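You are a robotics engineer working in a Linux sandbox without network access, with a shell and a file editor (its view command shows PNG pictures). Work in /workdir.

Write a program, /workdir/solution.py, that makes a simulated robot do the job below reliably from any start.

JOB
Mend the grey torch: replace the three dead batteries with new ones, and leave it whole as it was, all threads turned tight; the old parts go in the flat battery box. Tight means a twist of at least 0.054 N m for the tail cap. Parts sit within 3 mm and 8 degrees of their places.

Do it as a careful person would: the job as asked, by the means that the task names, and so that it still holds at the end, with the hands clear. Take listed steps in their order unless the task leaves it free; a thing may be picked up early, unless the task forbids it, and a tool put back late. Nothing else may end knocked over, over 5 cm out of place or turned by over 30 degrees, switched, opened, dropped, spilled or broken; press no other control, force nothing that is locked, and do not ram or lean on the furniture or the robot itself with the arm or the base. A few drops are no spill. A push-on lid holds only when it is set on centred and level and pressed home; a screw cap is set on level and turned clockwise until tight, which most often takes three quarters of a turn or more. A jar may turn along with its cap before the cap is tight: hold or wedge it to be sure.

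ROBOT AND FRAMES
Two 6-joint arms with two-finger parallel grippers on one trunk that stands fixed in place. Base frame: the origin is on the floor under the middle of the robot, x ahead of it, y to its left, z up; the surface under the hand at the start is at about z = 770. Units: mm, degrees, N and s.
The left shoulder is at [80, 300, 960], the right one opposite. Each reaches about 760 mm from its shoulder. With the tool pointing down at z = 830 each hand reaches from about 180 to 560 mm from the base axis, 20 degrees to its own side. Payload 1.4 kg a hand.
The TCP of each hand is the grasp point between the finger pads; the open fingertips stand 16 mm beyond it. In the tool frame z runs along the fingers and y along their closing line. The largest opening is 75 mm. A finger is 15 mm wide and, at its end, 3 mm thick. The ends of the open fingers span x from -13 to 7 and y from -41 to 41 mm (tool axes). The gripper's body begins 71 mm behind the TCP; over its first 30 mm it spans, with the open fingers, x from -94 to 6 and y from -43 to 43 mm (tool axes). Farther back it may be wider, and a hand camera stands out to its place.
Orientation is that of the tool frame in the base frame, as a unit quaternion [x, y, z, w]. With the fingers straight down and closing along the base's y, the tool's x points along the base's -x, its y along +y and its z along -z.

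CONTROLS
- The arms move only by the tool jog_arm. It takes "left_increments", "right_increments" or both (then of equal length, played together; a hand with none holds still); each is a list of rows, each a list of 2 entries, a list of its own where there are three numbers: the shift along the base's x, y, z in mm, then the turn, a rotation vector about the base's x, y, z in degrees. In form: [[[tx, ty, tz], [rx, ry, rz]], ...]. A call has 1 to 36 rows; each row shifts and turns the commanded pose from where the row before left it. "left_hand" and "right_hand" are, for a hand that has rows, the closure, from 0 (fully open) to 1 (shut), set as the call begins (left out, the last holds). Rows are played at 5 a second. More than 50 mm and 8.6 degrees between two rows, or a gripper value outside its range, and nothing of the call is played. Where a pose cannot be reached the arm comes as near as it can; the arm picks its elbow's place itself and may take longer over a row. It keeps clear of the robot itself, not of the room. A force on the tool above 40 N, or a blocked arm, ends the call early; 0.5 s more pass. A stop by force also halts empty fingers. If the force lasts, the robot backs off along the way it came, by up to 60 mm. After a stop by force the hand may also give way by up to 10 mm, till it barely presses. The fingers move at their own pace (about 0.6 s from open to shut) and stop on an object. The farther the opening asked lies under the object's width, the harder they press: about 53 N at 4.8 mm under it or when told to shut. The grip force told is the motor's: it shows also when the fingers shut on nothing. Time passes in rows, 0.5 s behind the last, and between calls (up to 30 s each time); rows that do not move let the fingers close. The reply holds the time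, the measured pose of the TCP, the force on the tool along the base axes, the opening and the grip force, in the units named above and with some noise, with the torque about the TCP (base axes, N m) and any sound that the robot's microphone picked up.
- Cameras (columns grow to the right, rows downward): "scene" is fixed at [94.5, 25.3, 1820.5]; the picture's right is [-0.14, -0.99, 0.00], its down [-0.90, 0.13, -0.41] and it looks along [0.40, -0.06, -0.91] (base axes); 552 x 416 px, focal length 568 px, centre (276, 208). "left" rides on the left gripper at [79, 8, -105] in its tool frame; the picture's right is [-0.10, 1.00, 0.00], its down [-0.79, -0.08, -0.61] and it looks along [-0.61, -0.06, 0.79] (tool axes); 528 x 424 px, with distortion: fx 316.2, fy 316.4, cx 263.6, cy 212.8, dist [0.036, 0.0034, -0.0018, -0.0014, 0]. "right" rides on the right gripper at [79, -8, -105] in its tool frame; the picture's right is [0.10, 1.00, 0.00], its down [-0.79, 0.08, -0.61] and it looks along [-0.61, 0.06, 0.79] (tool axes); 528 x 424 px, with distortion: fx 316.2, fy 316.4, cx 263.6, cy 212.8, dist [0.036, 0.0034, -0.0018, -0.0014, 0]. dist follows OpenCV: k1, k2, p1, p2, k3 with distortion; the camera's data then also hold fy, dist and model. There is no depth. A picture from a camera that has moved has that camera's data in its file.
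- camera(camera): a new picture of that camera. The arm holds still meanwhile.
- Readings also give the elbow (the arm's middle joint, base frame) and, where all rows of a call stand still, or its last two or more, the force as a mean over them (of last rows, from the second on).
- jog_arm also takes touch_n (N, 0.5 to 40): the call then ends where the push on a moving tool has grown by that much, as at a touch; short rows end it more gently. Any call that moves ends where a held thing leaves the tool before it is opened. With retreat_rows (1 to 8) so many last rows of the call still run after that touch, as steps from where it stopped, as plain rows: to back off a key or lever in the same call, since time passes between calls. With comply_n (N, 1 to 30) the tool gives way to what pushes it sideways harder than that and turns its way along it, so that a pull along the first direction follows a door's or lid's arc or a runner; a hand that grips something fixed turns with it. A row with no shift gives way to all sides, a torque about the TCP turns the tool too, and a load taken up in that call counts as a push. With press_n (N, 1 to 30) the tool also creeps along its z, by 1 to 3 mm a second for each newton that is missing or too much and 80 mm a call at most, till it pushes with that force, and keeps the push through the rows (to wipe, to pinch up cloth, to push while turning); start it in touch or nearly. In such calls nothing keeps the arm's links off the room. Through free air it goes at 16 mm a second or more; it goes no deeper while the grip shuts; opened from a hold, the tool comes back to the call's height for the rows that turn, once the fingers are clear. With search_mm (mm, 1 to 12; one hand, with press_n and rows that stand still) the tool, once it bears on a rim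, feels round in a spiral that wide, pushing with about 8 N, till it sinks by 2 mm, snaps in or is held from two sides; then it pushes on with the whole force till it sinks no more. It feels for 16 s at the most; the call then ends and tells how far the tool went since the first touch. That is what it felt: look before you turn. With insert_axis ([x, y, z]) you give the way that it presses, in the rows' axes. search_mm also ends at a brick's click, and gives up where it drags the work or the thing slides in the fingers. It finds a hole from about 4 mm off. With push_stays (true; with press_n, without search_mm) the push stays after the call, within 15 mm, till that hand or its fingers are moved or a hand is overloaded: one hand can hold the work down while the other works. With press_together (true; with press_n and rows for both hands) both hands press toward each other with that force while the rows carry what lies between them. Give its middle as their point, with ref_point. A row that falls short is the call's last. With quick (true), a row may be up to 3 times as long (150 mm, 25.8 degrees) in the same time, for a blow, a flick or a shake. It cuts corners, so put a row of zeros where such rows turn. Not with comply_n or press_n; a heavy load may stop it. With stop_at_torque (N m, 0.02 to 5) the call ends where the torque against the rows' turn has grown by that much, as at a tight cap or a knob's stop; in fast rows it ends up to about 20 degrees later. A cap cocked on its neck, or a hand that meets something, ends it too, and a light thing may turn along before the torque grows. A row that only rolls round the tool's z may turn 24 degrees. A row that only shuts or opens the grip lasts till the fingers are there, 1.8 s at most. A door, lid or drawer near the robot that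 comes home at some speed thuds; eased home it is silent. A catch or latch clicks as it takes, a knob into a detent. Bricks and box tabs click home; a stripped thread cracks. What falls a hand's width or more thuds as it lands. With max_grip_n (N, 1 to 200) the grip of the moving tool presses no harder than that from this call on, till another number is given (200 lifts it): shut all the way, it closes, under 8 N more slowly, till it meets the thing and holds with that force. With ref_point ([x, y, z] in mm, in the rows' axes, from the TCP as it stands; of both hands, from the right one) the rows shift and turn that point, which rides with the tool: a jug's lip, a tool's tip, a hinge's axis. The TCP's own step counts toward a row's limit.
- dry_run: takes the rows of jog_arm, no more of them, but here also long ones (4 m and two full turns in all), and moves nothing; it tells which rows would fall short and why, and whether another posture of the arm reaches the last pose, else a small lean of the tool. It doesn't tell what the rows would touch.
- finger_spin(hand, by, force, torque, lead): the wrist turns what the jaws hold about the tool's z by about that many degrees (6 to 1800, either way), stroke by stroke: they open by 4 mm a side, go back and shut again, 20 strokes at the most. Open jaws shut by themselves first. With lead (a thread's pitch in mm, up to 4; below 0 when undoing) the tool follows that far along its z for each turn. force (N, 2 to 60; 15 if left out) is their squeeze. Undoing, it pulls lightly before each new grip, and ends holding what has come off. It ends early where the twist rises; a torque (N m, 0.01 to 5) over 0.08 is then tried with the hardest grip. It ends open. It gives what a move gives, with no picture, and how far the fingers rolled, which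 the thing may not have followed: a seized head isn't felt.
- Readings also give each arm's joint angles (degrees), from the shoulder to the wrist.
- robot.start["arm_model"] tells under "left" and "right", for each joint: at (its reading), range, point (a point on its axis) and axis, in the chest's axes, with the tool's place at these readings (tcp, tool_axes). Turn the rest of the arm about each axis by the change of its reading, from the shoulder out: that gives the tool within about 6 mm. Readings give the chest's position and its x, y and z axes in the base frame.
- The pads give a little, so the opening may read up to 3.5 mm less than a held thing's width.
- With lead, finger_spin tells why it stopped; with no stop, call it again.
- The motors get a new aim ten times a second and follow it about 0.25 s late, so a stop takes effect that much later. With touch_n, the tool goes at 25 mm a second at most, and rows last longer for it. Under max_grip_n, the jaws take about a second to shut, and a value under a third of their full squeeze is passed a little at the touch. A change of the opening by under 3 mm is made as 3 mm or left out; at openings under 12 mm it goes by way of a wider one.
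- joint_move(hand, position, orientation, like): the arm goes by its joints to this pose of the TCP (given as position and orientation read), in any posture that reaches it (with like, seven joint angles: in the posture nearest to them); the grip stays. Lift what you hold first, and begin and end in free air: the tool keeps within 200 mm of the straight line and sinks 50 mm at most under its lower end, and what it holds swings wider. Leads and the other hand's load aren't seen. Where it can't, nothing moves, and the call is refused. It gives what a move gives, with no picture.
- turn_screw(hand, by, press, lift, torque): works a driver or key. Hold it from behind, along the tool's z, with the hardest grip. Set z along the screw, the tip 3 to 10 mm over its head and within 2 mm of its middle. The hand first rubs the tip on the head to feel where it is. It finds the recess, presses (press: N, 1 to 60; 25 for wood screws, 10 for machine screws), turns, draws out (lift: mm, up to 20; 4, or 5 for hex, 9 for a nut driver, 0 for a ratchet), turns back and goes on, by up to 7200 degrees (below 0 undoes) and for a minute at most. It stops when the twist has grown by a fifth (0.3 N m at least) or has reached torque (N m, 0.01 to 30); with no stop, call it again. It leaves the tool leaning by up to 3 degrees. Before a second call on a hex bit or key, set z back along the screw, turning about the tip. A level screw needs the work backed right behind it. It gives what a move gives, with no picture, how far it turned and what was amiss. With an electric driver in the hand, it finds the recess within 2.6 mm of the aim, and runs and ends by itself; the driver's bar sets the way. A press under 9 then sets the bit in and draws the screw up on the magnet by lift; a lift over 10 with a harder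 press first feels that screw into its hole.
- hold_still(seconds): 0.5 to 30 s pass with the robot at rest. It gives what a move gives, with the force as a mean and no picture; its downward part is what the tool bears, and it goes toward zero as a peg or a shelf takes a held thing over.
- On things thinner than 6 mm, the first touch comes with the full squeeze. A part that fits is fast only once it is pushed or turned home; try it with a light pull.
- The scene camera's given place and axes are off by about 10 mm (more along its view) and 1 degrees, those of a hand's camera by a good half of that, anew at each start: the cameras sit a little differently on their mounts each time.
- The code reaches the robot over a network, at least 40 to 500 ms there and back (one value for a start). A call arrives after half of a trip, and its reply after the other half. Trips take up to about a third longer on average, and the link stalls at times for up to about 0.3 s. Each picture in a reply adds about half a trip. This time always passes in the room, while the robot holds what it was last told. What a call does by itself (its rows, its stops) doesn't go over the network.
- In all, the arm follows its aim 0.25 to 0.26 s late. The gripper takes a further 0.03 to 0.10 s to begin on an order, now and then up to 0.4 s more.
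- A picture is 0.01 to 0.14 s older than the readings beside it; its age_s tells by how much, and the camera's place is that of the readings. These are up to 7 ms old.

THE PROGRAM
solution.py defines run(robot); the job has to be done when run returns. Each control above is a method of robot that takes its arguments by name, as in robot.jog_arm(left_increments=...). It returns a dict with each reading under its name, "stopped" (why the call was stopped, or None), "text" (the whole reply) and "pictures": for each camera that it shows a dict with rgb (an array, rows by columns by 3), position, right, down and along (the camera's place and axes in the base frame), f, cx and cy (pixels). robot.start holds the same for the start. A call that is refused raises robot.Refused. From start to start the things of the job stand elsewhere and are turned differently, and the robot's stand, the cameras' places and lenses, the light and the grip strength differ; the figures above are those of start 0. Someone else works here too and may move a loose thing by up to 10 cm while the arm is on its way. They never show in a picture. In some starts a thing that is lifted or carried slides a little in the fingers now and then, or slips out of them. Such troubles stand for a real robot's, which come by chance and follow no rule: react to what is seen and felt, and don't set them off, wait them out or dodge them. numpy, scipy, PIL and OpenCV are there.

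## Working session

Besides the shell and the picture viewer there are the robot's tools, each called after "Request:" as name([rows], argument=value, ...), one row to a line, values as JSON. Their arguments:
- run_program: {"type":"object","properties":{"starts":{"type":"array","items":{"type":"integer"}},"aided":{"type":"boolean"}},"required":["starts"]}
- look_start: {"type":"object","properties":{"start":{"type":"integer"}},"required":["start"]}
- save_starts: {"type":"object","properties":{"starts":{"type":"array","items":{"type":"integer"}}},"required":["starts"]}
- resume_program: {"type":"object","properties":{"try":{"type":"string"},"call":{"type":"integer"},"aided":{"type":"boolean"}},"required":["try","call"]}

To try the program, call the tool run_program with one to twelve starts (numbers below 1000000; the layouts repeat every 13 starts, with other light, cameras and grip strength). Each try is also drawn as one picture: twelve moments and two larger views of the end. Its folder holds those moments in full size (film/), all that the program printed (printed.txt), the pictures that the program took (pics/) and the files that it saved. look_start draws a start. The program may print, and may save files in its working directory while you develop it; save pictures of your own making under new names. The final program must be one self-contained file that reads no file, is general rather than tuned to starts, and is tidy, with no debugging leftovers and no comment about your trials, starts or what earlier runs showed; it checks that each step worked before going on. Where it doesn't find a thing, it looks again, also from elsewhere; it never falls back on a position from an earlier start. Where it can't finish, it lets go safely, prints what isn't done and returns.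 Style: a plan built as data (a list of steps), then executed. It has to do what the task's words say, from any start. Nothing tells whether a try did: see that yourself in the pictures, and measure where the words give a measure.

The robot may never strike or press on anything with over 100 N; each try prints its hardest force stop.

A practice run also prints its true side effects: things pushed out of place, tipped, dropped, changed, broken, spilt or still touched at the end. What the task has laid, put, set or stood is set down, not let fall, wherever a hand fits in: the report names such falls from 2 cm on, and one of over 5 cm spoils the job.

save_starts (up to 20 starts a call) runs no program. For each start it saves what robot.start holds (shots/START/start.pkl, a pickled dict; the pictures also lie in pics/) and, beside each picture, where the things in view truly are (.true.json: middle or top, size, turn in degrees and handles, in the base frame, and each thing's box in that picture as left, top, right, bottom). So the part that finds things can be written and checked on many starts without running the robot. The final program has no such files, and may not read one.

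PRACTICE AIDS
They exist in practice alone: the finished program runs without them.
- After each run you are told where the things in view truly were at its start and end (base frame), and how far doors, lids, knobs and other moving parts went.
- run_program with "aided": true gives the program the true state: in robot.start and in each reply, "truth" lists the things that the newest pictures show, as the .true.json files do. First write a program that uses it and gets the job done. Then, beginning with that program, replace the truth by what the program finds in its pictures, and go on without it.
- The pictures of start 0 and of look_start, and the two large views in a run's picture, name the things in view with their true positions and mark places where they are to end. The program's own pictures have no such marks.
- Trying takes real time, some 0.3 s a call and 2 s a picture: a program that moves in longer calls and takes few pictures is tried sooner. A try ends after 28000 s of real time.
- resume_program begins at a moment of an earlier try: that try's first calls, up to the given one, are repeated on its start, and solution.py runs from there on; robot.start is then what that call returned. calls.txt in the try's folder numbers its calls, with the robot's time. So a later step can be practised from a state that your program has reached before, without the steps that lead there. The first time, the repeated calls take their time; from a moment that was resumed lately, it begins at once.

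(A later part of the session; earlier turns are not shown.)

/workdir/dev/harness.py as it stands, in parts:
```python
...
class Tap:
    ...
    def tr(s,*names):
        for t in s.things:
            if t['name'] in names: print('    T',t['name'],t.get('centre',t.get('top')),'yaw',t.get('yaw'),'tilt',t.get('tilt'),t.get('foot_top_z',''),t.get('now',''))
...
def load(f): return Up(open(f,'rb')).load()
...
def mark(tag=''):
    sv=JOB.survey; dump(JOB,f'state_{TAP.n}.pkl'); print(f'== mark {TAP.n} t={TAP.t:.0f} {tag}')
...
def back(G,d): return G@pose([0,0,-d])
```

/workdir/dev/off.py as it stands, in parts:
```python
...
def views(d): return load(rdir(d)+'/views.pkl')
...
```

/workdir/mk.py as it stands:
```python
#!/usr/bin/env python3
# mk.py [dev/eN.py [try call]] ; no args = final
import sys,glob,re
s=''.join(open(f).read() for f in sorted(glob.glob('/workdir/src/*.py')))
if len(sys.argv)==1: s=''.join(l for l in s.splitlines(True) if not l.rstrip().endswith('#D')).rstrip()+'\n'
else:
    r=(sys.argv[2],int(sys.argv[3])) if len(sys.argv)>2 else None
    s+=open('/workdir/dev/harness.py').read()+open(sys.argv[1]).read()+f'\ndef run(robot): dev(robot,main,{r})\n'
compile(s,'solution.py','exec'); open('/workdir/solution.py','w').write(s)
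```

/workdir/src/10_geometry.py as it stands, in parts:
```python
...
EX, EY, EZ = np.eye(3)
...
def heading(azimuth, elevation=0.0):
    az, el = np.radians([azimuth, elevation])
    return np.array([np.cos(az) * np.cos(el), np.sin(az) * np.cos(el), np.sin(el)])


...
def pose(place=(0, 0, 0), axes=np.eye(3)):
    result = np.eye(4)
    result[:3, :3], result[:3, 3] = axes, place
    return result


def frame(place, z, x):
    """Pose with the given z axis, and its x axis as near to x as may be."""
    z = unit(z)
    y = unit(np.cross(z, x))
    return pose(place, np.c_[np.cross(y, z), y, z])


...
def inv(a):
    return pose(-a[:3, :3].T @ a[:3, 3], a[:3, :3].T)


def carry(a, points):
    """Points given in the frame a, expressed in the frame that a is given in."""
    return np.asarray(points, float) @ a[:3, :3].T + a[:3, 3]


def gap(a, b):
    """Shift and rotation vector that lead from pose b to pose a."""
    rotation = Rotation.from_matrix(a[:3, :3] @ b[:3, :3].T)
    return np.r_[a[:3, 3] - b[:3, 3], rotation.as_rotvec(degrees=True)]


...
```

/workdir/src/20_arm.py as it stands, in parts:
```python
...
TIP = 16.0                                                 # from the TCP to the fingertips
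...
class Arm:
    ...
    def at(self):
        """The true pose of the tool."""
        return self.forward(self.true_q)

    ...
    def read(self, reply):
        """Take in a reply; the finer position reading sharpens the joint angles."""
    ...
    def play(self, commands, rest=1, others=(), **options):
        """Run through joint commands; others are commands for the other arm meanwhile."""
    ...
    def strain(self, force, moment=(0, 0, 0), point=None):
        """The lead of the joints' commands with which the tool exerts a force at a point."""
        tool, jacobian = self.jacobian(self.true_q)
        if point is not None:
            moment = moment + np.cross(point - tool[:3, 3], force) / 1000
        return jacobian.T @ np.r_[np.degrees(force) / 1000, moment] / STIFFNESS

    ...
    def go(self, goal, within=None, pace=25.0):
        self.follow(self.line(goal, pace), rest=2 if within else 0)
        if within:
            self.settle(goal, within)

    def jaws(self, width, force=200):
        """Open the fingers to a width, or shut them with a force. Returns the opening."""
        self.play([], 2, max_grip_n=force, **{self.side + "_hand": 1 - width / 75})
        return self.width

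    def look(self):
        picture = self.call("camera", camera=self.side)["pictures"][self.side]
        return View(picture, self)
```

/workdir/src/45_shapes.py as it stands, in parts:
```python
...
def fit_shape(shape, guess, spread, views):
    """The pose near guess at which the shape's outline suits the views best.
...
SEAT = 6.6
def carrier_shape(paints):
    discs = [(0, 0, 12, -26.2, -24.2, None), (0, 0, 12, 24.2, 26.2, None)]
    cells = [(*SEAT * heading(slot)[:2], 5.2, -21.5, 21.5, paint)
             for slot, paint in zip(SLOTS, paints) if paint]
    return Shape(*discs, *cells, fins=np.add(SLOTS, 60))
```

```bash
cd /workdir && cat dev/e12.py; echo ------; cat dev/e13.py; echo ------; cat dev/off.py; echo -----; cat sv.py; echo ----; cat runs/022_start1/printed.txt | tail -40; python3 -c "
import json,glob
f=sorted(glob.glob('shots/1/pics/*scene*.true.json'))[0]
print(json.dumps(json.load(open(f)))[:5000])"
```

```text
def main(j):
    TAP.n=202; L,R=j.arms; r=j.call('hold_still',seconds=.5)
    for a in j.arms: a.command=a.q
    R.jaws(75); R.follow(R.swing(ik(R,frame([310,-30,870],heading(114,-66),EZ))),3); R.look(); t=TAP.truth["battery carrier"]
    G=back(frame(t["centre"],heading(t["yaw"]+180,-66),EZ),7); R.go(back(G,40),1); R.look(); TAP.tr('battery carrier','dead battery')
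    R.go(G,.6); R.look(); print(R.jaws(0,25)); R.look(); R.go(moved(G,[0,0,110])); R.look()
    C=frame([290,-50,900],heading(118,-30),EZ); A=back(C,7); R.follow(R.swing(ik(R,A)),3); R.settle(A); R.look(); TAP.tr('battery carrier','dead battery'); show(R)
    B=frame(C[:3,3],heading(-62,-30),heading(-152)); L.follow(L.swing(ik(L,moved(back(B,70),[0,0,40]))),3); L.look(); L.jaws(14); L.go(back(B,45),.6); L.look(); R.look(); show(L)
------
def main(j):
    L,R=j.arms; S=carrier_shape(['red']*3); G=R.at@frame([0,0,7],EY,heading(0,30)); R.jaws(0)
    C,s=fit_shape(S,G,[3,3,2,2,2,15],[L.look()]); B=frame(C[:3,3],-C[:3,0],C[:3,2]*np.sign(C[:3,2]@L.at[:3,0]))
    L.jaws(32); L.go(back(B,30),.8); L.go(back(B,5),.8); L.look(); print(L.jaws(0)); L.look(); R.look()
    q=[a.q+a.bias for a in j.arms]; rng=np.random.default_rng(0); D=[]
    for k in range(40):
        F=unit(rng.normal(size=3))*7; p=C[:3,3]
        c=[np.linspace(a.command,x+a.strain(s*F,point=p),4)[1:] for a,x,s in zip(j.arms,q,(1,-1))]
        L.play(c[0],3,c[1]); D.append([[a.command-a.bias,a.q] for a in j.arms])
        if k<6: print(F,L.at[:3,3],L.force,R.force,L.width,R.width)
    np.save('D.npy',D); L.look(); R.look()
------
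# offline access to the solution's source
import glob,pickle,sys,time,os,json
exec(''.join(open(f).read() for f in sorted(glob.glob('/workdir/src/*.py'))))
np.set_printoptions(precision=2,suppress=True,linewidth=200)
def oldviews(d):
    log=pickle.load(open(f'/workdir/runs/{d}/log.pkl','rb')); st=log[0][2]; A={h:Arm(None,st,h) for h in('left','right')}; V=[]
    for n,kw,r in log:
        if 'left_position' in r:
            for a in A.values(): a.read(r)
        if n=='camera' and kw['camera']!='scene': V.append(View(r['pictures'][kw['camera']],A[kw['camera']]))
    return list(A.values()),V
exec(open('/workdir/dev/harness.py').read())
def rdir(d): return sorted(glob.glob('/workdir/runs/'+('*' if d=='last' else d+'*' if len(d)==3 else d)))[-1]
def views(d): return load(rdir(d)+'/views.pkl')
def state(d,n=None):
    d=rdir(d).split('/')[-1]
    fs=sorted(glob.glob(f'/workdir/runs/{d}/state_*.pkl'),key=lambda f:int(f.split('_')[-1][:-4])); return load(fs[-1] if n is None else f'/workdir/runs/{d}/state_{n}.pkl')
def sheet(ims,cols=3,out='a',labels=None,gam=.6):
    h=max(i.shape[0] for i in ims); w=max(i.shape[1] for i in ims); W=np.zeros((h*-(-len(ims)//cols),w*min(cols,len(ims)),3),np.uint8)
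    for k,i in enumerate(ims):
        i=np.ascontiguousarray((255*(np.clip(i if i.ndim==3 else np.dstack([i]*3),0,255)/255)**gam).astype(np.uint8))
        if labels is not None: cv2.putText(i,str(labels[k]),(2,12),0,.45,(255,255,0))
        W[h*(k//cols):,w*(k%cols):][:i.shape[0],:i.shape[1]]=i
    cv2.imwrite(f'/workdir/v/{out}.png',W[:,:,::-1])
def crop(v,at=None,size=180,sc=2,pts=(),im=None):
    c=v.project(v.tool[:3,3] if at is None else np.array(at,float)); o=np.round(c-size/2)
    i=cv2.warpAffine(v.rgb if im is None else im,np.array([[sc,0,-o[0]*sc],[0,sc,-o[1]*sc]],float),(int(size*sc),)*2,flags=cv2.INTER_CUBIC)
    for P,col in zip(pts,((0,255,0),(0,255,255),(255,0,255),(255,255,0))*9):
        for p in (v.project(np.reshape(P,(-1,3)))-o)*sc: cv2.circle(i,tuple(int(x) for x in np.round(p)),1,col,-1) if np.size(P)<30 else cv2.circle(i,tuple(int(x) for x in np.round(p)),0,col,-1)
    return i
def plot(*ys,w=500,h=300,x=None,step=None):
    im=np.full((h,w,3),255,np.uint8); lo,hi=min(np.min(y) for y in ys),max(np.max(y) for y in ys)+1e-9
    Y=lambda y:h-8-(np.array(y)-lo)/(hi-lo)*(h-16); step=step or 10**np.round(np.log10((hi-lo)/5))
    for g in np.arange(np.ceil(lo/step),hi/step)*step: cv2.line(im,(0,int(Y(g))),(w,int(Y(g))),(215,)*3); cv2.putText(im,f'{g:.4g}',(0,int(Y(g))),0,.35,(0,0,0))
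    for y,c in zip(ys,((255,0,0),(0,0,255),(0,150,0),(200,0,200),(0,170,170),(0,0,0))*9):
        X=np.arange(len(y)) if x is None else np.array(x); P=np.c_[(X-X.min())/np.ptp(X)*(w-40)+35,Y(y)]; cv2.polylines(im,[(P*16).astype(np.int32)],False,c,1,cv2.LINE_AA,4)
    return im
def cyl(c,ax,r,hs,step=6):
    F=frame(c,ax,[.1,.2,1]); return carry(F,[r*heading(a)+h*EZ for a in range(0,360,step) for h in hs])
def over(shape,T,v,size=140,sc=3.5): return crop(v,T[:3,3],size,sc,[carry(T,Outline(shape,T,v,2).points)])
-----
#!/usr/bin/env python3
# sv.py run [size scale cols] n...   views of a run -> v/a.png (size 0 = whole)
exec(open('/workdir/dev/off.py').read())
sheet([np.zeros((8,8,3))]); V=views(sys.argv[1]); size,sc,cols=int(sys.argv[2]),float(sys.argv[3]),int(sys.argv[4]); K=sorted(V); ns=[]
for a in sys.argv[5:] or [':']:
    if ':' in a: ns+=eval(f'K[{a}]')
    elif '..' in a: lo,hi=map(int,a.split('..')); ns+=[k for k in K if lo<=k<=hi]
    else: ns.append(int(a))
sheet([crop(V[n],None,size,sc) if size else cv2.resize(V[n].rgb,None,fx=sc,fy=sc,interpolation=cv2.INTER_AREA) for n in ns],cols,labels=[f'{n}{V[n].side[0]}' for n in ns])
----
19.6
[ 1.32 -1.39  6.73] [289.5  -47.37 902.96] [-0.4  3.3 -7.7] [ 3.2 -0.4  4.8] 19.6 52.6
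[ 1.12 -5.73  3.87] [289.48 -47.46 902.99] [-1.3  5.5 -3.6] [ 2.6 -4.4  2.9] 19.6 52.6
[ 5.19  3.77 -2.8 ] [289.5  -45.38 900.01] [-3.1 -2.   1.6] [ 7.7  3.7 -4.5] 19.6 52.6
[-6.28 -3.09  0.2 ] [286.17 -48.61 902.21] [ 7.2  3.3 -1.4] [-5.2 -2.1 -0.7] 19.6 52.6
[-6.15 -0.58 -3.29] [285.32 -48.16 901.16] [4.8 0.9 2.4] [-2.7 -0.3 -4.2] 19.6 52.6
[-5.31 -3.95 -2.29] [285.89 -48.61 901.83] [3.8 4.5 1. ] [-2.6 -3.7 -4.5] 19.6 52.6
== mark 331 t=443 end
{"time_s": 0.0, "things": [{"name": "torch", "centre": [342.0, 147.0, 822.0], "size": [29.0, 29.0, 80.0], "yaw": -41.0, "tilt": 0, "foot_top_z": [782.0, 862.0], "box": [268, 276, 282, 303]}, {"name": "new white battery", "centre": [408.0, 299.0, 798.0], "size": [44.0, 10.0, 10.0], "yaw": 150.0, "tilt": 90, "foot_top_z": [776.0, 820.0], "box": [195, 310, 201, 325]}, {"name": "new white battery", "centre": [409.0, 254.0, 798.0], "size": [44.0, 10.0, 10.0], "yaw": 150.0, "tilt": 90, "foot_top_z": [776.0, 820.0], "box": [212, 300, 218, 314]}, {"name": "new white battery", "centre": [410.0, 209.0, 798.0], "size": [44.0, 10.0, 10.0], "yaw": 150.0, "tilt": 90, "foot_top_z": [776.0, 820.0], "box": [229, 290, 234, 304]}, {"name": "tail cap", "centre": [342.0, 147.0, 867.0], "size": [29.0, 29.0, 18.0], "yaw": -41.0, "tilt": 0, "foot_top_z": [858.0, 876.0], "box": [268, 267, 283, 280]}, {"name": "lower case", "centre": [415.0, -355.0, 796.0], "size": [150.0, 56.0, 34.0], "yaw": -90.0, "tilt": 0, "foot_top_z": [779.0, 813.0], "box": [358, 193, 407, 223]}, {"name": "battery stand", "centre": [427.0, 254.0, 781.0], "size": [150.0, 68.0, 22.0], "yaw": -89.0, "tilt": 0, "foot_top_z": [770.0, 792.0], "box": [170, 286, 247, 342]}, {"name": "assembly board", "centre": [355.0, -355.0, 779.0], "size": [560.0, 220.0, 18.0], "yaw": -90.0, "tilt": 0, "foot_top_z":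 [770.0, 788.0], "box": [318, 175, 483, 284]}, {"name": "dynamo", "centre": [415.0, -220.0, 791.0], "size": [24.0, 24.0, 24.0], "yaw": -90.0, "tilt": 0, "foot_top_z": [779.0, 803.0], "box": [348, 221, 358, 232]}, {"name": "upper case", "centre": [305.0, -355.0, 792.0], "size": [150.0, 56.0, 26.0], "yaw": -90.0, "tilt": 0, "foot_top_z": [779.0, 804.0], "box": [392, 206, 442, 241]}, {"name": "middle gear", "centre": [310.0, -220.0, 786.0], "size": [35.0, 33.0, 14.0], "yaw": -90.0, "tilt": 0, "foot_top_z": [779.0, 792.0], "box": [379, 240, 394, 249]}, {"name": "untested alkaline battery", "centre": [539.0, -317.0, 779.0], "size": [44.0, 10.0, 10.0], "yaw": 157.0, "tilt": 0, "foot_top_z": [774.0, 784.0]}, {"name": "test battery box", "centre": [542.0, -330.0, 791.0], "size": [95.0, 75.0, 42.0], "yaw": -95.0, "tilt": 0, "foot_top_z": [770.0, 812.0], "box": [320, 180, 361, 211]}, {"name": "small gear", "centre": [415.0, -155.0, 788.0], "size": [31.0, 29.0, 18.0], "yaw": -90.0, "tilt": 0, "foot_top_z": [779.0, 797.0], "box": [330, 232, 344, 243]}, {"name": "untested alkaline battery", "centre": [550.0, -295.0, 779.0], "size": [44.0, 10.0, 10.0], "yaw": -3.0, "tilt": 0, "foot_top_z": [774.0, 784.0]}, {"name": "untested alkaline battery", "centre": [542.0, -356.0, 779.0], "size": [44.0, 10.0, 10.0], "yaw": 17.0, "tilt": 0, "foot_top_z": [774.0, 784.0]}]}
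```

```bash
cd /workdir && cat src/40_calibrate.py; cat dev/e11.py; cat dev/e10.py | head -80
```

```text
# ---------------------------------------------------------------- calibration

def finger_edges(view, mount):
    """Pixels along the fingers' outline, and the outward normals there."""
    pixels, normals = [], []
    for side in (-1, 1):
        corners = (FINGER + EY * view.width / 2) * [1, side, 1]
        for a, b, count in zip(corners, corners[1:], (8, 8, 5, 2, 10, 10)):
            line = view.project(np.linspace(a, b, count + 2), mount)
            pixels.append(line[1:-1])
            normals.append(unit(line[2:] - line[:-2])[:, ::-1] * [side, -side])
    return np.vstack(pixels), np.vstack(normals)


def fit_mount(arm, views):
    """Where the camera sits on the hand, from the dark fingers before a plain ground.

    Returns the mount and the outline's misfit in pixels."""
    def contrast(view, pixels, normals, reach):
        grey = greys[view]
        return sample(grey, pixels + reach * normals) - sample(grey, pixels - reach * normals)

    def rough(shift):
        mount = moved(arm.read_mount, shift)
        return sum(np.tanh(contrast(v, *finger_edges(v, mount), 5) / 20).sum() for v in views)

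    def misfit(change):
        mount = moved(arm.read_mount, change)
        return np.concatenate([((finger_edges(v, mount)[0] - seen) * normals).sum(1)
                               for v, seen, normals in edges] + [change / [8, 8, 8, 0.8, 0.8, 0.8]])

    greys = {view: np.exp(view.tone).mean(2) for view in views}
    change = np.r_[max(grid(*[range(-18, 19, 3)] * 3), key=rough), 0, 0, 0]
    for reach in (10, 5, 2, 2):
        edges, steps = [], np.arange(-reach, reach + 0.01, 0.1)
        for view in views:
            pixels, normals = finger_edges(view, moved(arm.read_mount, change))
            across = pixels[:, None] + steps[:, None] * normals[:, None]
            rise = gaussian_filter1d(contrast(view, across, normals[:, None], 1), 5)
            edges.append((view, pixels + steps[rise.argmax(1), None] * normals, normals))
        fit = least_squares(misfit, change, loss="soft_l1", max_nfev=10)
        change = fit.x
    return moved(arm.read_mount, change), np.percentile(np.abs(fit.fun), 80)


def features(view):
    grey = (255 * (cv2.cvtColor(view.rgb, cv2.COLOR_RGB2GRAY) / 255) ** 0.7).astype(np.uint8)
    mask = cv2.erode(view.free, np.ones((15, 15)))
    sift = cv2.SIFT_create(900, contrastThreshold=0.025, enable_precise_upscale=True)
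    points, marks = sift.detectAndCompute(grey, mask)
    if len(points) < 10:
        return np.zeros((0, 2)), None
    return np.array([p.pt for p in points]), np.sqrt(marks / marks.sum(1, keepdims=True))


def tracks(views):
    """Spots seen in three views or more: view index, spot index and image-plane point."""
    found = [features(view) for view in views]
    flat = [v.flatten(p) if len(p) else p for v, (p, _) in zip(views, found)]
    first = np.cumsum([0] + [len(p) for p in flat])
    links = []
    for i, j in itertools.combinations(np.flatnonzero(np.diff(first)), 2):
        alike = found[i][1] @ found[j][1].T
        a, b = np.arange(len(alike)), alike.argmax(1)
        second, best = np.partition(alike, -2)[:, -2:].T
        base = views[i].camera[:3, 3] - views[j].camera[:3, 3]
        skew = np.cross(views[i].rays(found[i][0]), views[j].rays(found[j][0])[b]) @ unit(base)
        good = ((alike.argmax(0)[b] == a) & (1 - best < 0.6 * (1 - second))
                & (np.abs(skew) < 0.15 + 25 / (norm(base) + 1)))
        a, b = a[good], b[good]
        if len(a) >= 14:
            fits = cv2.findEssentialMat(flat[i][a], flat[j][b], np.eye(3), cv2.USAC_DEFAULT, 0.99,
                                        1 / views[i].focal[0])[1]
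            if fits is not None and fits.sum() >= 12:
                a, b = a[fits[:, 0] > 0], b[fits[:, 0] > 0]
                links += zip(-best[a], a + first[i], b + first[j])
    owner = np.repeat(np.arange(len(views)), np.diff(first))
    label = np.arange(len(owner))
    members = [{view: k} for k, view in enumerate(owner)]
    for _, a, b in sorted(links):
        kept, joined = members[label[a]], members[label[b]]
        if kept.keys().isdisjoint(joined):
            label[list(joined.values())] = label[a]
            kept.update(joined)
    good = np.bincount(label)[label] >= 3
    return owner[good], np.unique(label[good], return_inverse=True)[1], np.vstack(flat)[good]


class Bundle:
    """Spots of the room that several views share, as a measure of the cameras' poses."""

    def __init__(self, views):
        self.view, self.spot, self.flat = tracks(views)
        if len(self.view) < 300:
            raise Trouble("too little is seen to calibrate the arms")
        self.focal, self.count = views[0].focal[0], self.spot.max() + 1
        cameras = np.array([view.camera for view in views])[self.view]
        rays = unit(np.einsum("nij,nj->ni", cameras[:, :3, :3], np.insert(self.flat, 2, 1, 1)))
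        across = np.eye(3) - 0.999 * rays[:, :, None] * rays[:, None]
        guess = (cameras[:, :3, 3] + 350 * rays)[..., None]
        self.places = np.linalg.solve(self.per_spot(across), self.per_spot(across @ guess))[..., 0]

    def per_spot(self, values):
        total = np.zeros((self.count,) + values.shape[1:])
        np.add.at(total, self.spot, values)
        return total

    def improve(self, cameras, blur, solve):
        """One robust Gauss-Newton step; solve(matrix, gradient) gives the cameras' share.

        Returns the median misfit in pixels."""
        axes, arrow = cameras[self.view, :3, :3], self.places[self.spot] - cameras[self.view, :3, 3]
        local = np.einsum("nji,nj->ni", axes, arrow)
        depth = np.maximum(local[:, 2:], 30)
        miss = self.focal * (self.flat - local[:, :2] / depth)
        weight = (depth > 30) / np.hypot(blur, norm(miss))[:, None]
        slope = np.dstack([np.tile(np.eye(2), (len(miss), 1, 1)), -local[:, :2] / depth])
        by_spot = slope @ axes.transpose(0, 2, 1) * (self.focal * weight / depth)[..., None]
        by_camera = np.dstack([-by_spot, np.radians(np.cross(by_spot, arrow[:, None]))])
        own = np.linalg.inv(self.per_spot(by_spot.transpose(0, 2, 1) @ by_spot) + 1e-5 * np.eye(3))
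        own, by_spot, by_camera = (
            sparse.bsr_matrix((blocks, index, np.arange(len(index) + 1)),
                              (len(index) * blocks.shape[1], count * blocks.shape[2])).tocsr()
            for blocks, index, count in ((own, np.arange(self.count), self.count),
                                         (by_spot, self.spot, self.count),
                                         (by_camera, self.view, len(cameras))))
        residual, shared = (miss * weight).ravel(), by_camera.T @ by_spot
        pull = by_spot.T @ residual
        step = solve((by_camera.T @ by_camera - shared @ own @ shared.T).toarray(),
                     by_camera.T @ residual - shared @ (own @ pull))
        self.places += (own @ (pull - shared.T @ step)).reshape(-1, 3)
        return np.median(norm(miss))


def fit_offsets(arms, views):
    """Adjust both arms' models so that all views agree.

    Returns the misfit in pixels, and the places of the spots that the views share."""
    bundle, count = Bundle(views), len(views)
    owners = [[arm.side for arm in arms].index(view.side) for view in views]
    spread = [0.4, 0.4, 0.4, 3, 3, 3, 2.4, 2.4, 2.4, 0.23, 0.23, 0.05] * 2
    prior = np.r_[spread, [0.3, 0.3, 0.3, 0.06, 0.06, 0.06] * count] ** -2.0
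    state = np.zeros(len(prior))
    chain = np.hstack([np.zeros((6 * count, 24)), np.eye(6 * count)])
    for k, (view, owner) in enumerate(zip(views, owners)):
        arm = arms[owner]
        _, pivots, axes = arm.skeleton(view.q)
        axes, levers = np.vstack([axes, np.eye(3)]), view.camera[:3, 3] - pivots[np.r_[:6, 0, 0, 0]]
        turns = np.vstack([np.radians(np.cross(axes, levers)).T, axes.T])
        turns[:3, :6] -= arm.jacobian(arm.first_q)[1][:3] * WRIST
        chain[6 * k:6 * k + 6, 12 * owner:12 * owner + 12] = np.c_[
            turns[:, :6], np.eye(6, 3), turns[:, 6:]]

    def solve(matrix, gradient):
        step = np.linalg.solve(chain.T @ matrix @ chain + np.diag(prior),
                               chain.T @ gradient - prior * state)
        state[:] += step
        return chain @ step

    for blur in (30, 20, 10, 10, 5, 5, 3, 2, 1.5, 1, 1, 0.7, 0.6, 0.5, 0.5, 0.5, 0.5):
        cameras = np.array([moved(view.camera, slack)
                            for view, slack in zip(views, state[24:].reshape(-1, 6))])
        bundle.improve(cameras, blur, lambda matrix, gradient: 0 * gradient)
        misfit = bundle.improve(cameras, blur, solve)
        for arm, (offset, seat) in zip(arms, state[:24].reshape(2, 2, 6)):
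            arm.adjust(offset, seat)
        for view, owner in zip(views, owners):
            view.locate(arms[owner])
    return misfit, bundle.places[np.bincount(bundle.spot) >= 5]


def main(j):
    rng=np.random.default_rng(0)
    for a in j.arms:
        N=[];E=[];E0=[]
        for k in range(12):
            G=frame(np.array([300,100*a.sign,950])+rng.uniform(-25,25,3),heading(rng.uniform(-40,0)*a.sign,rng.uniform(-70,-40)),-EZ)
            for G in (G,G@pose([0,0,10])):
                n=TAP.n; a.follow(a.line(G),2); E0.append(norm(gap(G,a.at)[:3])); a.settle(G); N.append(TAP.n-n-1); e=norm(gap(G,a.at)[:3]); a.play([],10); E.append([e,norm(gap(G,a.at)[:3])])
        print(N); print(np.round(E0,1)); print(np.round(E,1).T)
        a.follow(a.swing(HOME))
def main(j):
    j.calibrate(); mark('calibrated')
    for a in j.arms:
        for p,az,el in (([330,200,960],0,-60),([300,60,960],0,-60),([300,100,930],-30,-50)):
            G=frame(np.array(p)*[1,a.sign,1],heading(az*a.sign,el),-EZ); n=TAP.n
            try: a.go(G); e0=gap(G,a.at); a.settle(G); print(TAP.n-n,e0,gap(G,a.at)); a.look()
            except Trouble as e: print(e)
        a.follow(a.swing(HOME))
```

```bash
cd /workdir && python3 -c "
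import json,glob
for s in range(13):
    T={}
    for f in sorted(glob.glob(f'shots/{s}/pics/*.true.json')):
        for t in json.load(open(f))['things']: T[(t['name'],tuple(t.get('centre',t.get('top'))))]=t
    print(s,[(k[0],k[1],t.get('yaw')) for k,t in T.items() if 'box' in k[0] or k[0] in('torch','battery stand','assembly board','torch leaflet')])
    if s==0: print(sorted({k[0] for k in T}))
"; cat > dev/t15.py <<'E'
exec(open('/workdir/dev/off.py').read())
N=set()
for s in range(12):
    try: V=views(f'014_start{s}')
    except Exception as e: print(s,e); continue
    T={}
    for v in V.values():
        for t in v.truth: T[(t['name'],tuple(t.get('centre',t.get('top'))))]=t
    N|={k[0] for k in T}
    print(s,[(k[0],k[1],t.get('yaw')) for k,t in T.items() if 'box' in k[0] or 'leaflet' in k[0]])
print(N)
E
python3 dev/t15.py
```

```text
0 [('torch', (439.0, -51.0, 822.0), -120.0), ('flat battery box', (659.0, -355.0, 773.0), -75.0), ('battery stand', (511.0, 123.0, 781.0), -80.0), ('assembly board', (455.0, -505.0, 779.0), -90.0)]
['assembly board', 'battery stand', 'drive gear', 'dynamo', 'flat battery box', 'lower case', 'middle gear', 'new white battery', 'small gear', 'storage cell', 'tail cap', 'torch', 'upper case']
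1 [('torch', (342.0, 147.0, 822.0), -41.0), ('battery stand', (427.0, 254.0, 781.0), -89.0), ('assembly board', (355.0, -355.0, 779.0), -90.0), ('test battery box', (542.0, -330.0, 791.0), -95.0)]
2 [('torch', (351.0, 87.0, 822.0), -59.0), ('battery stand', (346.0, 256.0, 781.0), -87.0), ('test battery box', (492.0, -330.0, 791.0), -95.0), ('assembly board', (305.0, -355.0, 779.0), -90.0), ('flat battery box', (498.0, -178.0, 791.0), -59.0)]
3 [('torch', (316.0, 228.0, 822.0), -39.0), ('flat battery box', (556.0, -125.0, 773.0), -77.0), ('battery stand', (404.0, 310.0, 781.0), -91.0), ('assembly board', (355.0, -305.0, 779.0), -90.0), ('test battery box', (542.0, -280.0, 791.0), -95.0)]
4 [('torch', (440.0, -116.0, 822.0), -138.0), ('battery stand', (425.0, 172.0, 781.0), -80.0), ('flat battery box', (533.0, -304.0, 791.0), -76.0)]
5 [('torch', (366.0, 173.0, 822.0), -62.0), ('flat battery box', (597.0, -340.0, 773.0), -89.0), ('flat battery box', (597.0, -340.0, 791.0), -89.0), ('assembly board', (405.0, -505.0, 779.0), -90.0)]
6 [('torch', (454.0, -13.0, 822.0), -92.0), ('battery stand', (418.0, 243.0, 781.0), -89.0), ('assembly board', (355.0, -355.0, 779.0), -90.0), ('test battery box', (542.0, -330.0, 791.0), -95.0)]
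7 [('torch', (357.0, 90.0, 822.0), -37.0), ('battery stand', (384.0, 289.0, 781.0), -98.0), ('test battery box', (492.0, -280.0, 791.0), -95.0), ('assembly board', (305.0, -305.0, 779.0), -90.0), ('rechargeable battery box', (525.0, -416.0, 791.0), -104.0)]
8 [('torch', (289.0, 167.0, 822.0), -109.0), ('flat battery box', (521.0, -308.0, 773.0), -81.0), ('flat battery box', (521.0, -308.0, 791.0), -81.0), ('battery stand', (376.0, 166.0, 781.0), -100.0)]
9 [('torch', (437.0, -102.0, 822.0), -75.0), ('flat battery box', (509.0, -355.0, 791.0), -89.0)]
10 [('torch', (355.0, 210.0, 822.0), -110.0), ('assembly board', (405.0, -355.0, 779.0), -90.0), ('battery stand', (457.0, 225.0, 781.0), -63.0)]
11 [('torch', (263.0, 151.0, 822.0), -61.0), ('battery stand', (390.0, 275.0, 781.0), -90.0), ('test battery box', (492.0, -280.0, 791.0), -95.0), ('assembly board', (305.0, -305.0, 779.0), -90.0), ('rechargeable battery box', (525.0, -416.0, 791.0), -104.0)]
12 [('torch', (395.0, -94.0, 822.0), -40.0), ('flat battery box', (514.0, -301.0, 773.0), -74.0), ('flat battery box', (514.0, -301.0, 791.0), -74.0)]
0 [('flat battery box', (659.0, -355.0, 773.0), -75.0), ('torch leaflet', (701.0, -39.0, 903.0), -86.0)]
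1 [('test battery box', (542.0, -330.0, 791.0), -95.0), ('flat battery box', (557.0, -197.0, 773.0), -70.0), ('torch leaflet', (608.0, 134.0, 903.0), -94.0), ('flat battery box', (557.0, -197.0, 791.0), -70.0)]
2 [('test battery box', (492.0, -330.0, 791.0), -95.0), ('flat battery box', (498.0, -178.0, 791.0), -59.0), ('flat battery box', (498.0, -178.0, 773.0), -59.0), ('torch leaflet', (554.0, 122.0, 903.0), -89.0)]
3 [('flat battery box', (556.0, -125.0, 773.0), -77.0), ('test battery box', (542.0, -280.0, 791.0), -95.0), ('torch leaflet', (589.0, 196.0, 903.0), -92.0), ('flat battery box', (556.0, -125.0, 791.0), -77.0)]
4 [('flat battery box', (533.0, -304.0, 791.0), -76.0), ('flat battery box', (533.0, -304.0, 773.0), -76.0), ('torch leaflet', (595.0, 48.0, 903.0), -90.0)]
5 [('flat battery box', (597.0, -340.0, 773.0), -89.0), ('flat battery box', (597.0, -340.0, 791.0), -89.0), ('torch leaflet', (658.0, -37.0, 903.0), -89.0)]
6 [('test battery box', (542.0, -330.0, 791.0), -95.0), ('flat battery box', (573.0, -182.0, 773.0), -102.0), ('torch leaflet', (598.0, 168.0, 903.0), -94.0), ('flat battery box', (573.0, -182.0, 791.0), -102.0)]
7 [('test battery box', (492.0, -280.0, 791.0), -95.0), ('rechargeable battery box', (525.0, -416.0, 791.0), -104.0), ('flat battery box', (520.0, -107.0, 773.0), -76.0), ('torch leaflet', (573.0, 182.0, 903.0), -92.0), ('flat battery box', (520.0, -107.0, 791.0), -76.0)]
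8 [Errno 2] No such file or directory: '/workdir/runs/014_start8/views.pkl'
9 [('flat battery box', (509.0, -355.0, 791.0), -89.0), ('torch leaflet', (565.0, -30.0, 903.0), -90.0), ('flat battery box', (509.0, -355.0, 773.0), -89.0)]
10 [('test battery box', (592.0, -330.0, 791.0), -95.0), ('flat battery box', (586.0, -192.0, 773.0), -81.0), ('torch leaflet', (666.0, 121.0, 903.0), -93.0), ('flat battery box', (586.0, -192.0, 791.0), -81.0)]
11 [('test battery box', (492.0, -280.0, 791.0), -95.0), ('rechargeable battery box', (525.0, -416.0, 791.0), -104.0), ('flat battery box', (505.0, -161.0, 773.0), -85.0), ('torch leaflet', (561.0, 174.0, 903.0), -94.0), ('flat battery box', (505.0, -161.0, 791.0), -85.0)]
{'rechargeable battery', 'upper case', 'flat alkaline battery', 'lower case', 'winding crank', 'drive gear', 'storage cell', 'new white battery', 'rechargeable battery box', 'small gear', 'dynamo', 'test battery box', 'grey torch button', 'battery tester', 'flat battery box', 'flat zinc carbon battery', 'battery stand', 'untested alkaline battery', 'torch leaflet', 'tail cap', 'torch', 'grey torch zoom head', 'middle gear', 'lamp board', 'test key', 'assembly board'}
```

View /workdir/start0/pics/000_scene.png

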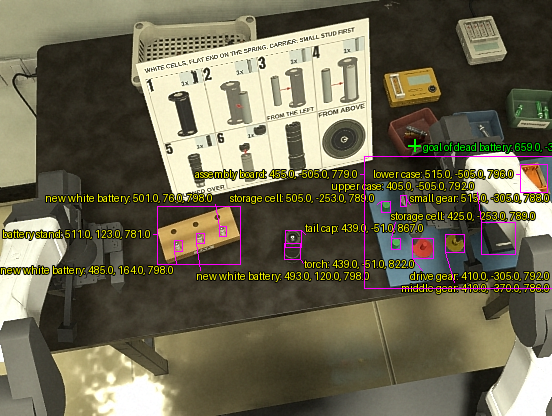

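```bash
cd /workdir && cat > dev/e14.py <<'E'
def main(j):
    L,R=j.arms; S=carrier_shape(['red']*3); G=R.at@frame([0,0,7],EY,heading(0,30)); R.jaws(0)
    C,s=fit_shape(S,G,[3,3,2,2,2,15],[L.look()]); print(gap(C,G),s)
    aim=lambda C:frame(carry(C,SEAT*EX),-C[:3,0],C[:3,2]*np.sign(C[:3,2]@L.at[:3,0]))
    L.go(back(aim(C),27),.5); C2,s=fit_shape(S,C,[1,1,1,1,1,4],[L.look()]); print(gap(C2,C),s); B=aim(C2); TAP.tr('battery carrier','dead battery')
    L.go(back(B,27),.4); L.look(); mark('before')
    L.go(back(B,15.5),pace=3); L.play([],2); print('in',carry(inv(B),L.at[:3,3]),L.force,R.force); L.look(); R.look()
    def push(F):
        c=[np.linspace(a.command,x+a.strain(s*F,point=B[:3,3]),4)[1:] for a,x,s in zip(j.arms,q,(1,-1))]; L.play(c[0],3,c[1])
        print('push',F,carry(inv(B),L.at[:3,3]),carry(inv(B),R.at[:3,3]),L.force,R.force,L.width,R.width)
    q=[a.q+a.bias for a in j.arms]; push(B[:3,2]*4); L.look()
    print(L.jaws(0,25),carry(inv(B),L.at[:3,3])); L.look(); R.look(); mark('gripped')
    for f in (2,4,6,8): push(-B[:3,2]*f)
    L.look(); R.look()
    L.go(back(B,45),pace=4); L.play([],2); print('out',carry(inv(B),L.at[:3,3]),L.force,R.force,L.width); L.look(); R.look(); TAP.tr('battery carrier','dead battery')
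E
./mk.py dev/e14.py 021_start1 265
```

```text
(no output)
```

Request:
resume_program(try="021_start1", call=265, aided=true)

```text
start 1: the program ran to its end; ended at 380 s after 40 calls; force stops 0; side effects: torch/cap on the floor; torch carrier is still touched; tc dead is still touched; picture: runs/023_start1/film.png
truly, at the start (base frame, mm): torch middle [342.0, 147.0, 822.0], turned -41.0 degrees; new white battery middle [408.0, 299.0, 798.0], turned 150.0 degrees; new white battery middle [409.0, 254.0, 798.0], turned 150.0 degrees; new white battery middle [410.0, 209.0, 798.0], turned 150.0 degrees; tail cap middle [342.0, 147.0, 867.0], turned -41.0 degrees; lower case middle [415.0, -355.0, 796.0], turned -90.0 degrees; battery stand middle [427.0, 254.0, 781.0], turned -89.0 degrees; assembly board middle [355.0, -355.0, 779.0], turned -90.0 degrees; dynamo middle [415.0, -220.0, 791.0], turned -90.0 degrees; upper case middle [305.0, -355.0, 792.0], turned -90.0 degrees; middle gear middle [310.0, -220.0, 786.0], turned -90.0 degrees; untested alkaline battery middle [539.0, -317.0, 779.0], turned 157.0 degrees; test battery box middle [542.0, -330.0, 791.0], turned -95.0 degrees; small gear middle [415.0, -155.0, 788.0], turned -90.0 degrees; untested alkaline battery middle [550.0, -295.0, 779.0], turned -3.0 degrees; untested alkaline battery middle [542.0, -356.0, 779.0], turned 17.0 degrees
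truly, at the end (base frame, mm): battery carrier middle [299.0, -57.0, 886.0], turned -63.0 degrees; torch middle [428.0, -27.0, 786.0], turned -69.0 degrees; new white battery middle [408.0, 299.0, 798.0], turned 150.0 degrees; new white battery middle [409.0, 254.0, 798.0], turned 150.0 degrees; new white battery middle [410.0, 209.0, 798.0], turned 150.0 degrees; dead battery middle [303.0, -62.0, 889.0], turned 28.0 degrees; dead battery middle [276.0, -26.0, 921.0], turned -152.0 degrees; grey torch carrier first contact spring middle [282.0, -73.0, 889.0], slid to 1.2 (shut 0.0, open 3.0); grey torch carrier second contact spring middle [314.0, -42.0, 890.0], slid to -0.0 (shut 0.0, open 3.0); storage cell middle [325.0, -103.0, 789.0], turned -90.0 degrees; drive gear middle [310.0, -155.0, 792.0], turned -90.0 degrees; storage cell middle [405.0, -103.0, 789.0], turned -90.0 degrees; middle gear middle [310.0, -220.0, 786.0], turned -90.0 degrees; grey torch zoom head middle [462.0, -14.0, 786.0], slid to 0.3 (shut 0.0, open 14.0); upper case middle [305.0, -355.0, 792.0], turned -90.0 degrees; flat battery box middle [557.0, -197.0, 791.0], turned -70.0 degrees
truly, parts that move: grey torch carrier first contact spring slides from 0 (shut) to 3 (open) mm: 1.2 at the start, 1.2 to 1.2 on the way, 1.2 at the end; grey torch carrier second contact spring slides from 0 (shut) to 3 (open) mm: 1.2 at the start, -0 to 1.5 on the way, -0 at the end; grey torch zoom head slides from 0 (shut) to 14 (open) mm: 0.3 at the start, 0.3 to 0.3 on the way, 0.3 at the end
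[ 0.79  0.45 -2.35  7.27  4.73  1.08] 1.101313
[-0.26  0.11 -0.9  -0.23  0.41  0.59] 0.99911684
    T battery carrier [292.0, -47.0, 902.0] yaw -62.0 tilt 91 [886.0, 917.0] 
    T dead battery [296.0, -51.0, 904.0] yaw 28.0 tilt 69 [897.0, 911.0] 
    T dead battery [287.0, -43.0, 906.0] yaw -152.0 tilt 51 [899.0, 914.0] 
    T dead battery [293.0, -45.0, 895.0] yaw 28.0 tilt 171 [889.0, 902.0] 
== mark 286 t=363 before
in [  0.01  -0.13 -16.47] [-3.5  5.4  2.5] [ 1.5 -1.3 -1.6]
push [ 1.51 -2.76 -2.47] [ -0.07  -0.1  -16.45] [  0.71 -10.02   7.55] [-2.   3.3  1.5] [ 3.6 -0.7 -3.7] 14.0 52.6
9.2 [  0.05  -0.96 -16.44]
== mark 295 t=369 gripped
push [-0.75  1.38  1.24] [  0.26  -1.24 -16.56] [  0.84 -10.67   8.71] [ 0.   0.2 -2.8] [ 3.7  1.  -0.6] 9.2 52.6
push [-1.51  2.76  2.47] [  0.31  -1.09 -16.58] [  1.03 -10.03   9.29] [-0.7  0.6 -1.8] [2.2 2.4 0.4] 9.2 52.6
push [-2.26  4.14  3.71] [  0.77  -0.8  -16.56] [ 1.12 -9.25 10.87] [ 1.8 -2.5 -3.6] [-0.7  2.4  2.9] 9.2 52.6
push [-3.01  5.52  4.94] [  1.11   0.01 -16.69] [ 1.33 -8.28 12.77] [ 0.5 -1.7 -3. ] [0.4 2.7 2. ] 9.2 52.6
out [  1.88  -0.57 -43.28] [ 3.3 -4.6 -0.8] [1.9 0.9 0.9] 9.2
    T battery carrier [299.0, -57.0, 886.0] yaw -63.0 tilt 91 [869.0, 902.0] 
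    T dead battery [303.0, -62.0, 889.0] yaw 28.0 tilt 64 [881.0, 896.0] 
    T dead battery [276.0, -26.0, 921.0] yaw -152.0 tilt 51 [914.0, 929.0] 
== mark 305 t=380 end
```

```bash
cd /workdir && ./sv.py 023 150 2.4 4
```

```text
(no output)
```

View /workdir/v/a.png

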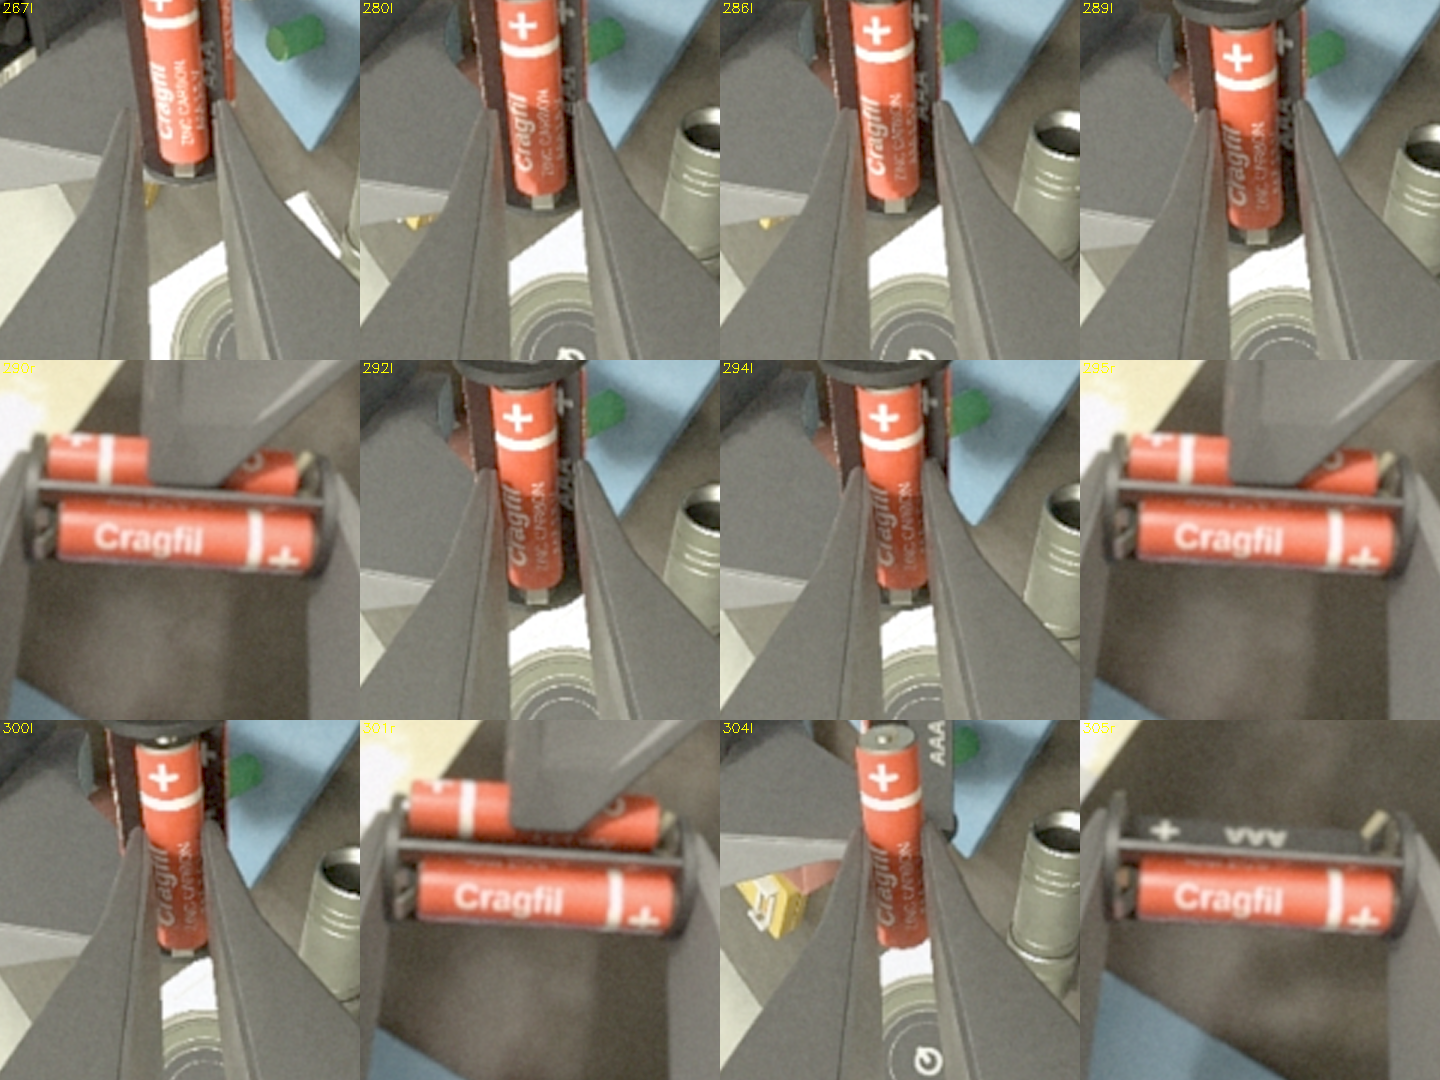

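```bash
cd /workdir
cat > dev/e15.py <<'E'
def main(j):
    L,R=j.arms; o=load('/workdir/runs/023_start1/state_295.pkl'); A=o.right.at; rel=inv(A)@o.left.at
    def st(tag): print(tag,gap(inv(R.at@rel)@L.at,np.eye(4)),(L.force-R.force)@L.at[:3,:3]/2,L.width)
    def push(f,q):
        c=[np.linspace(a.command,x+a.strain(s*f*L.at[:3,2],point=carry(L.at,TIP*EZ)),4)[1:] for a,x,s in zip(j.arms,q,(1,-1))]; L.play(c[0],3,c[1]); st(f'  f={f}')
    for dx,dy in ((-1,0),(-2.5,0),(0.5,0),(-1,1.5)):
        R.go(A,1); L.go(R.at@rel@pose([dx,dy,-14]),.4); st(f'try {dx,dy}'); R.look()
        L.go(R.at@rel@pose([dx,dy,-4]),pace=2); L.play([],2); st('  near'); R.look()
        for f in (3,6,9,12): push(f,[a.q+a.bias for a in j.arms])
        R.look(); TAP.tr('grey torch carrier second contact spring'); L.look()
        for f in (0,-4,-6,-6,-6): push(f,[a.q+a.bias for a in j.arms])
        push(0,[a.q+a.bias for a in j.arms]); L.go(back(L.at,20),pace=4)
E
./mk.py dev/e15.py 023_start1 305
```

```text
(no output)
```

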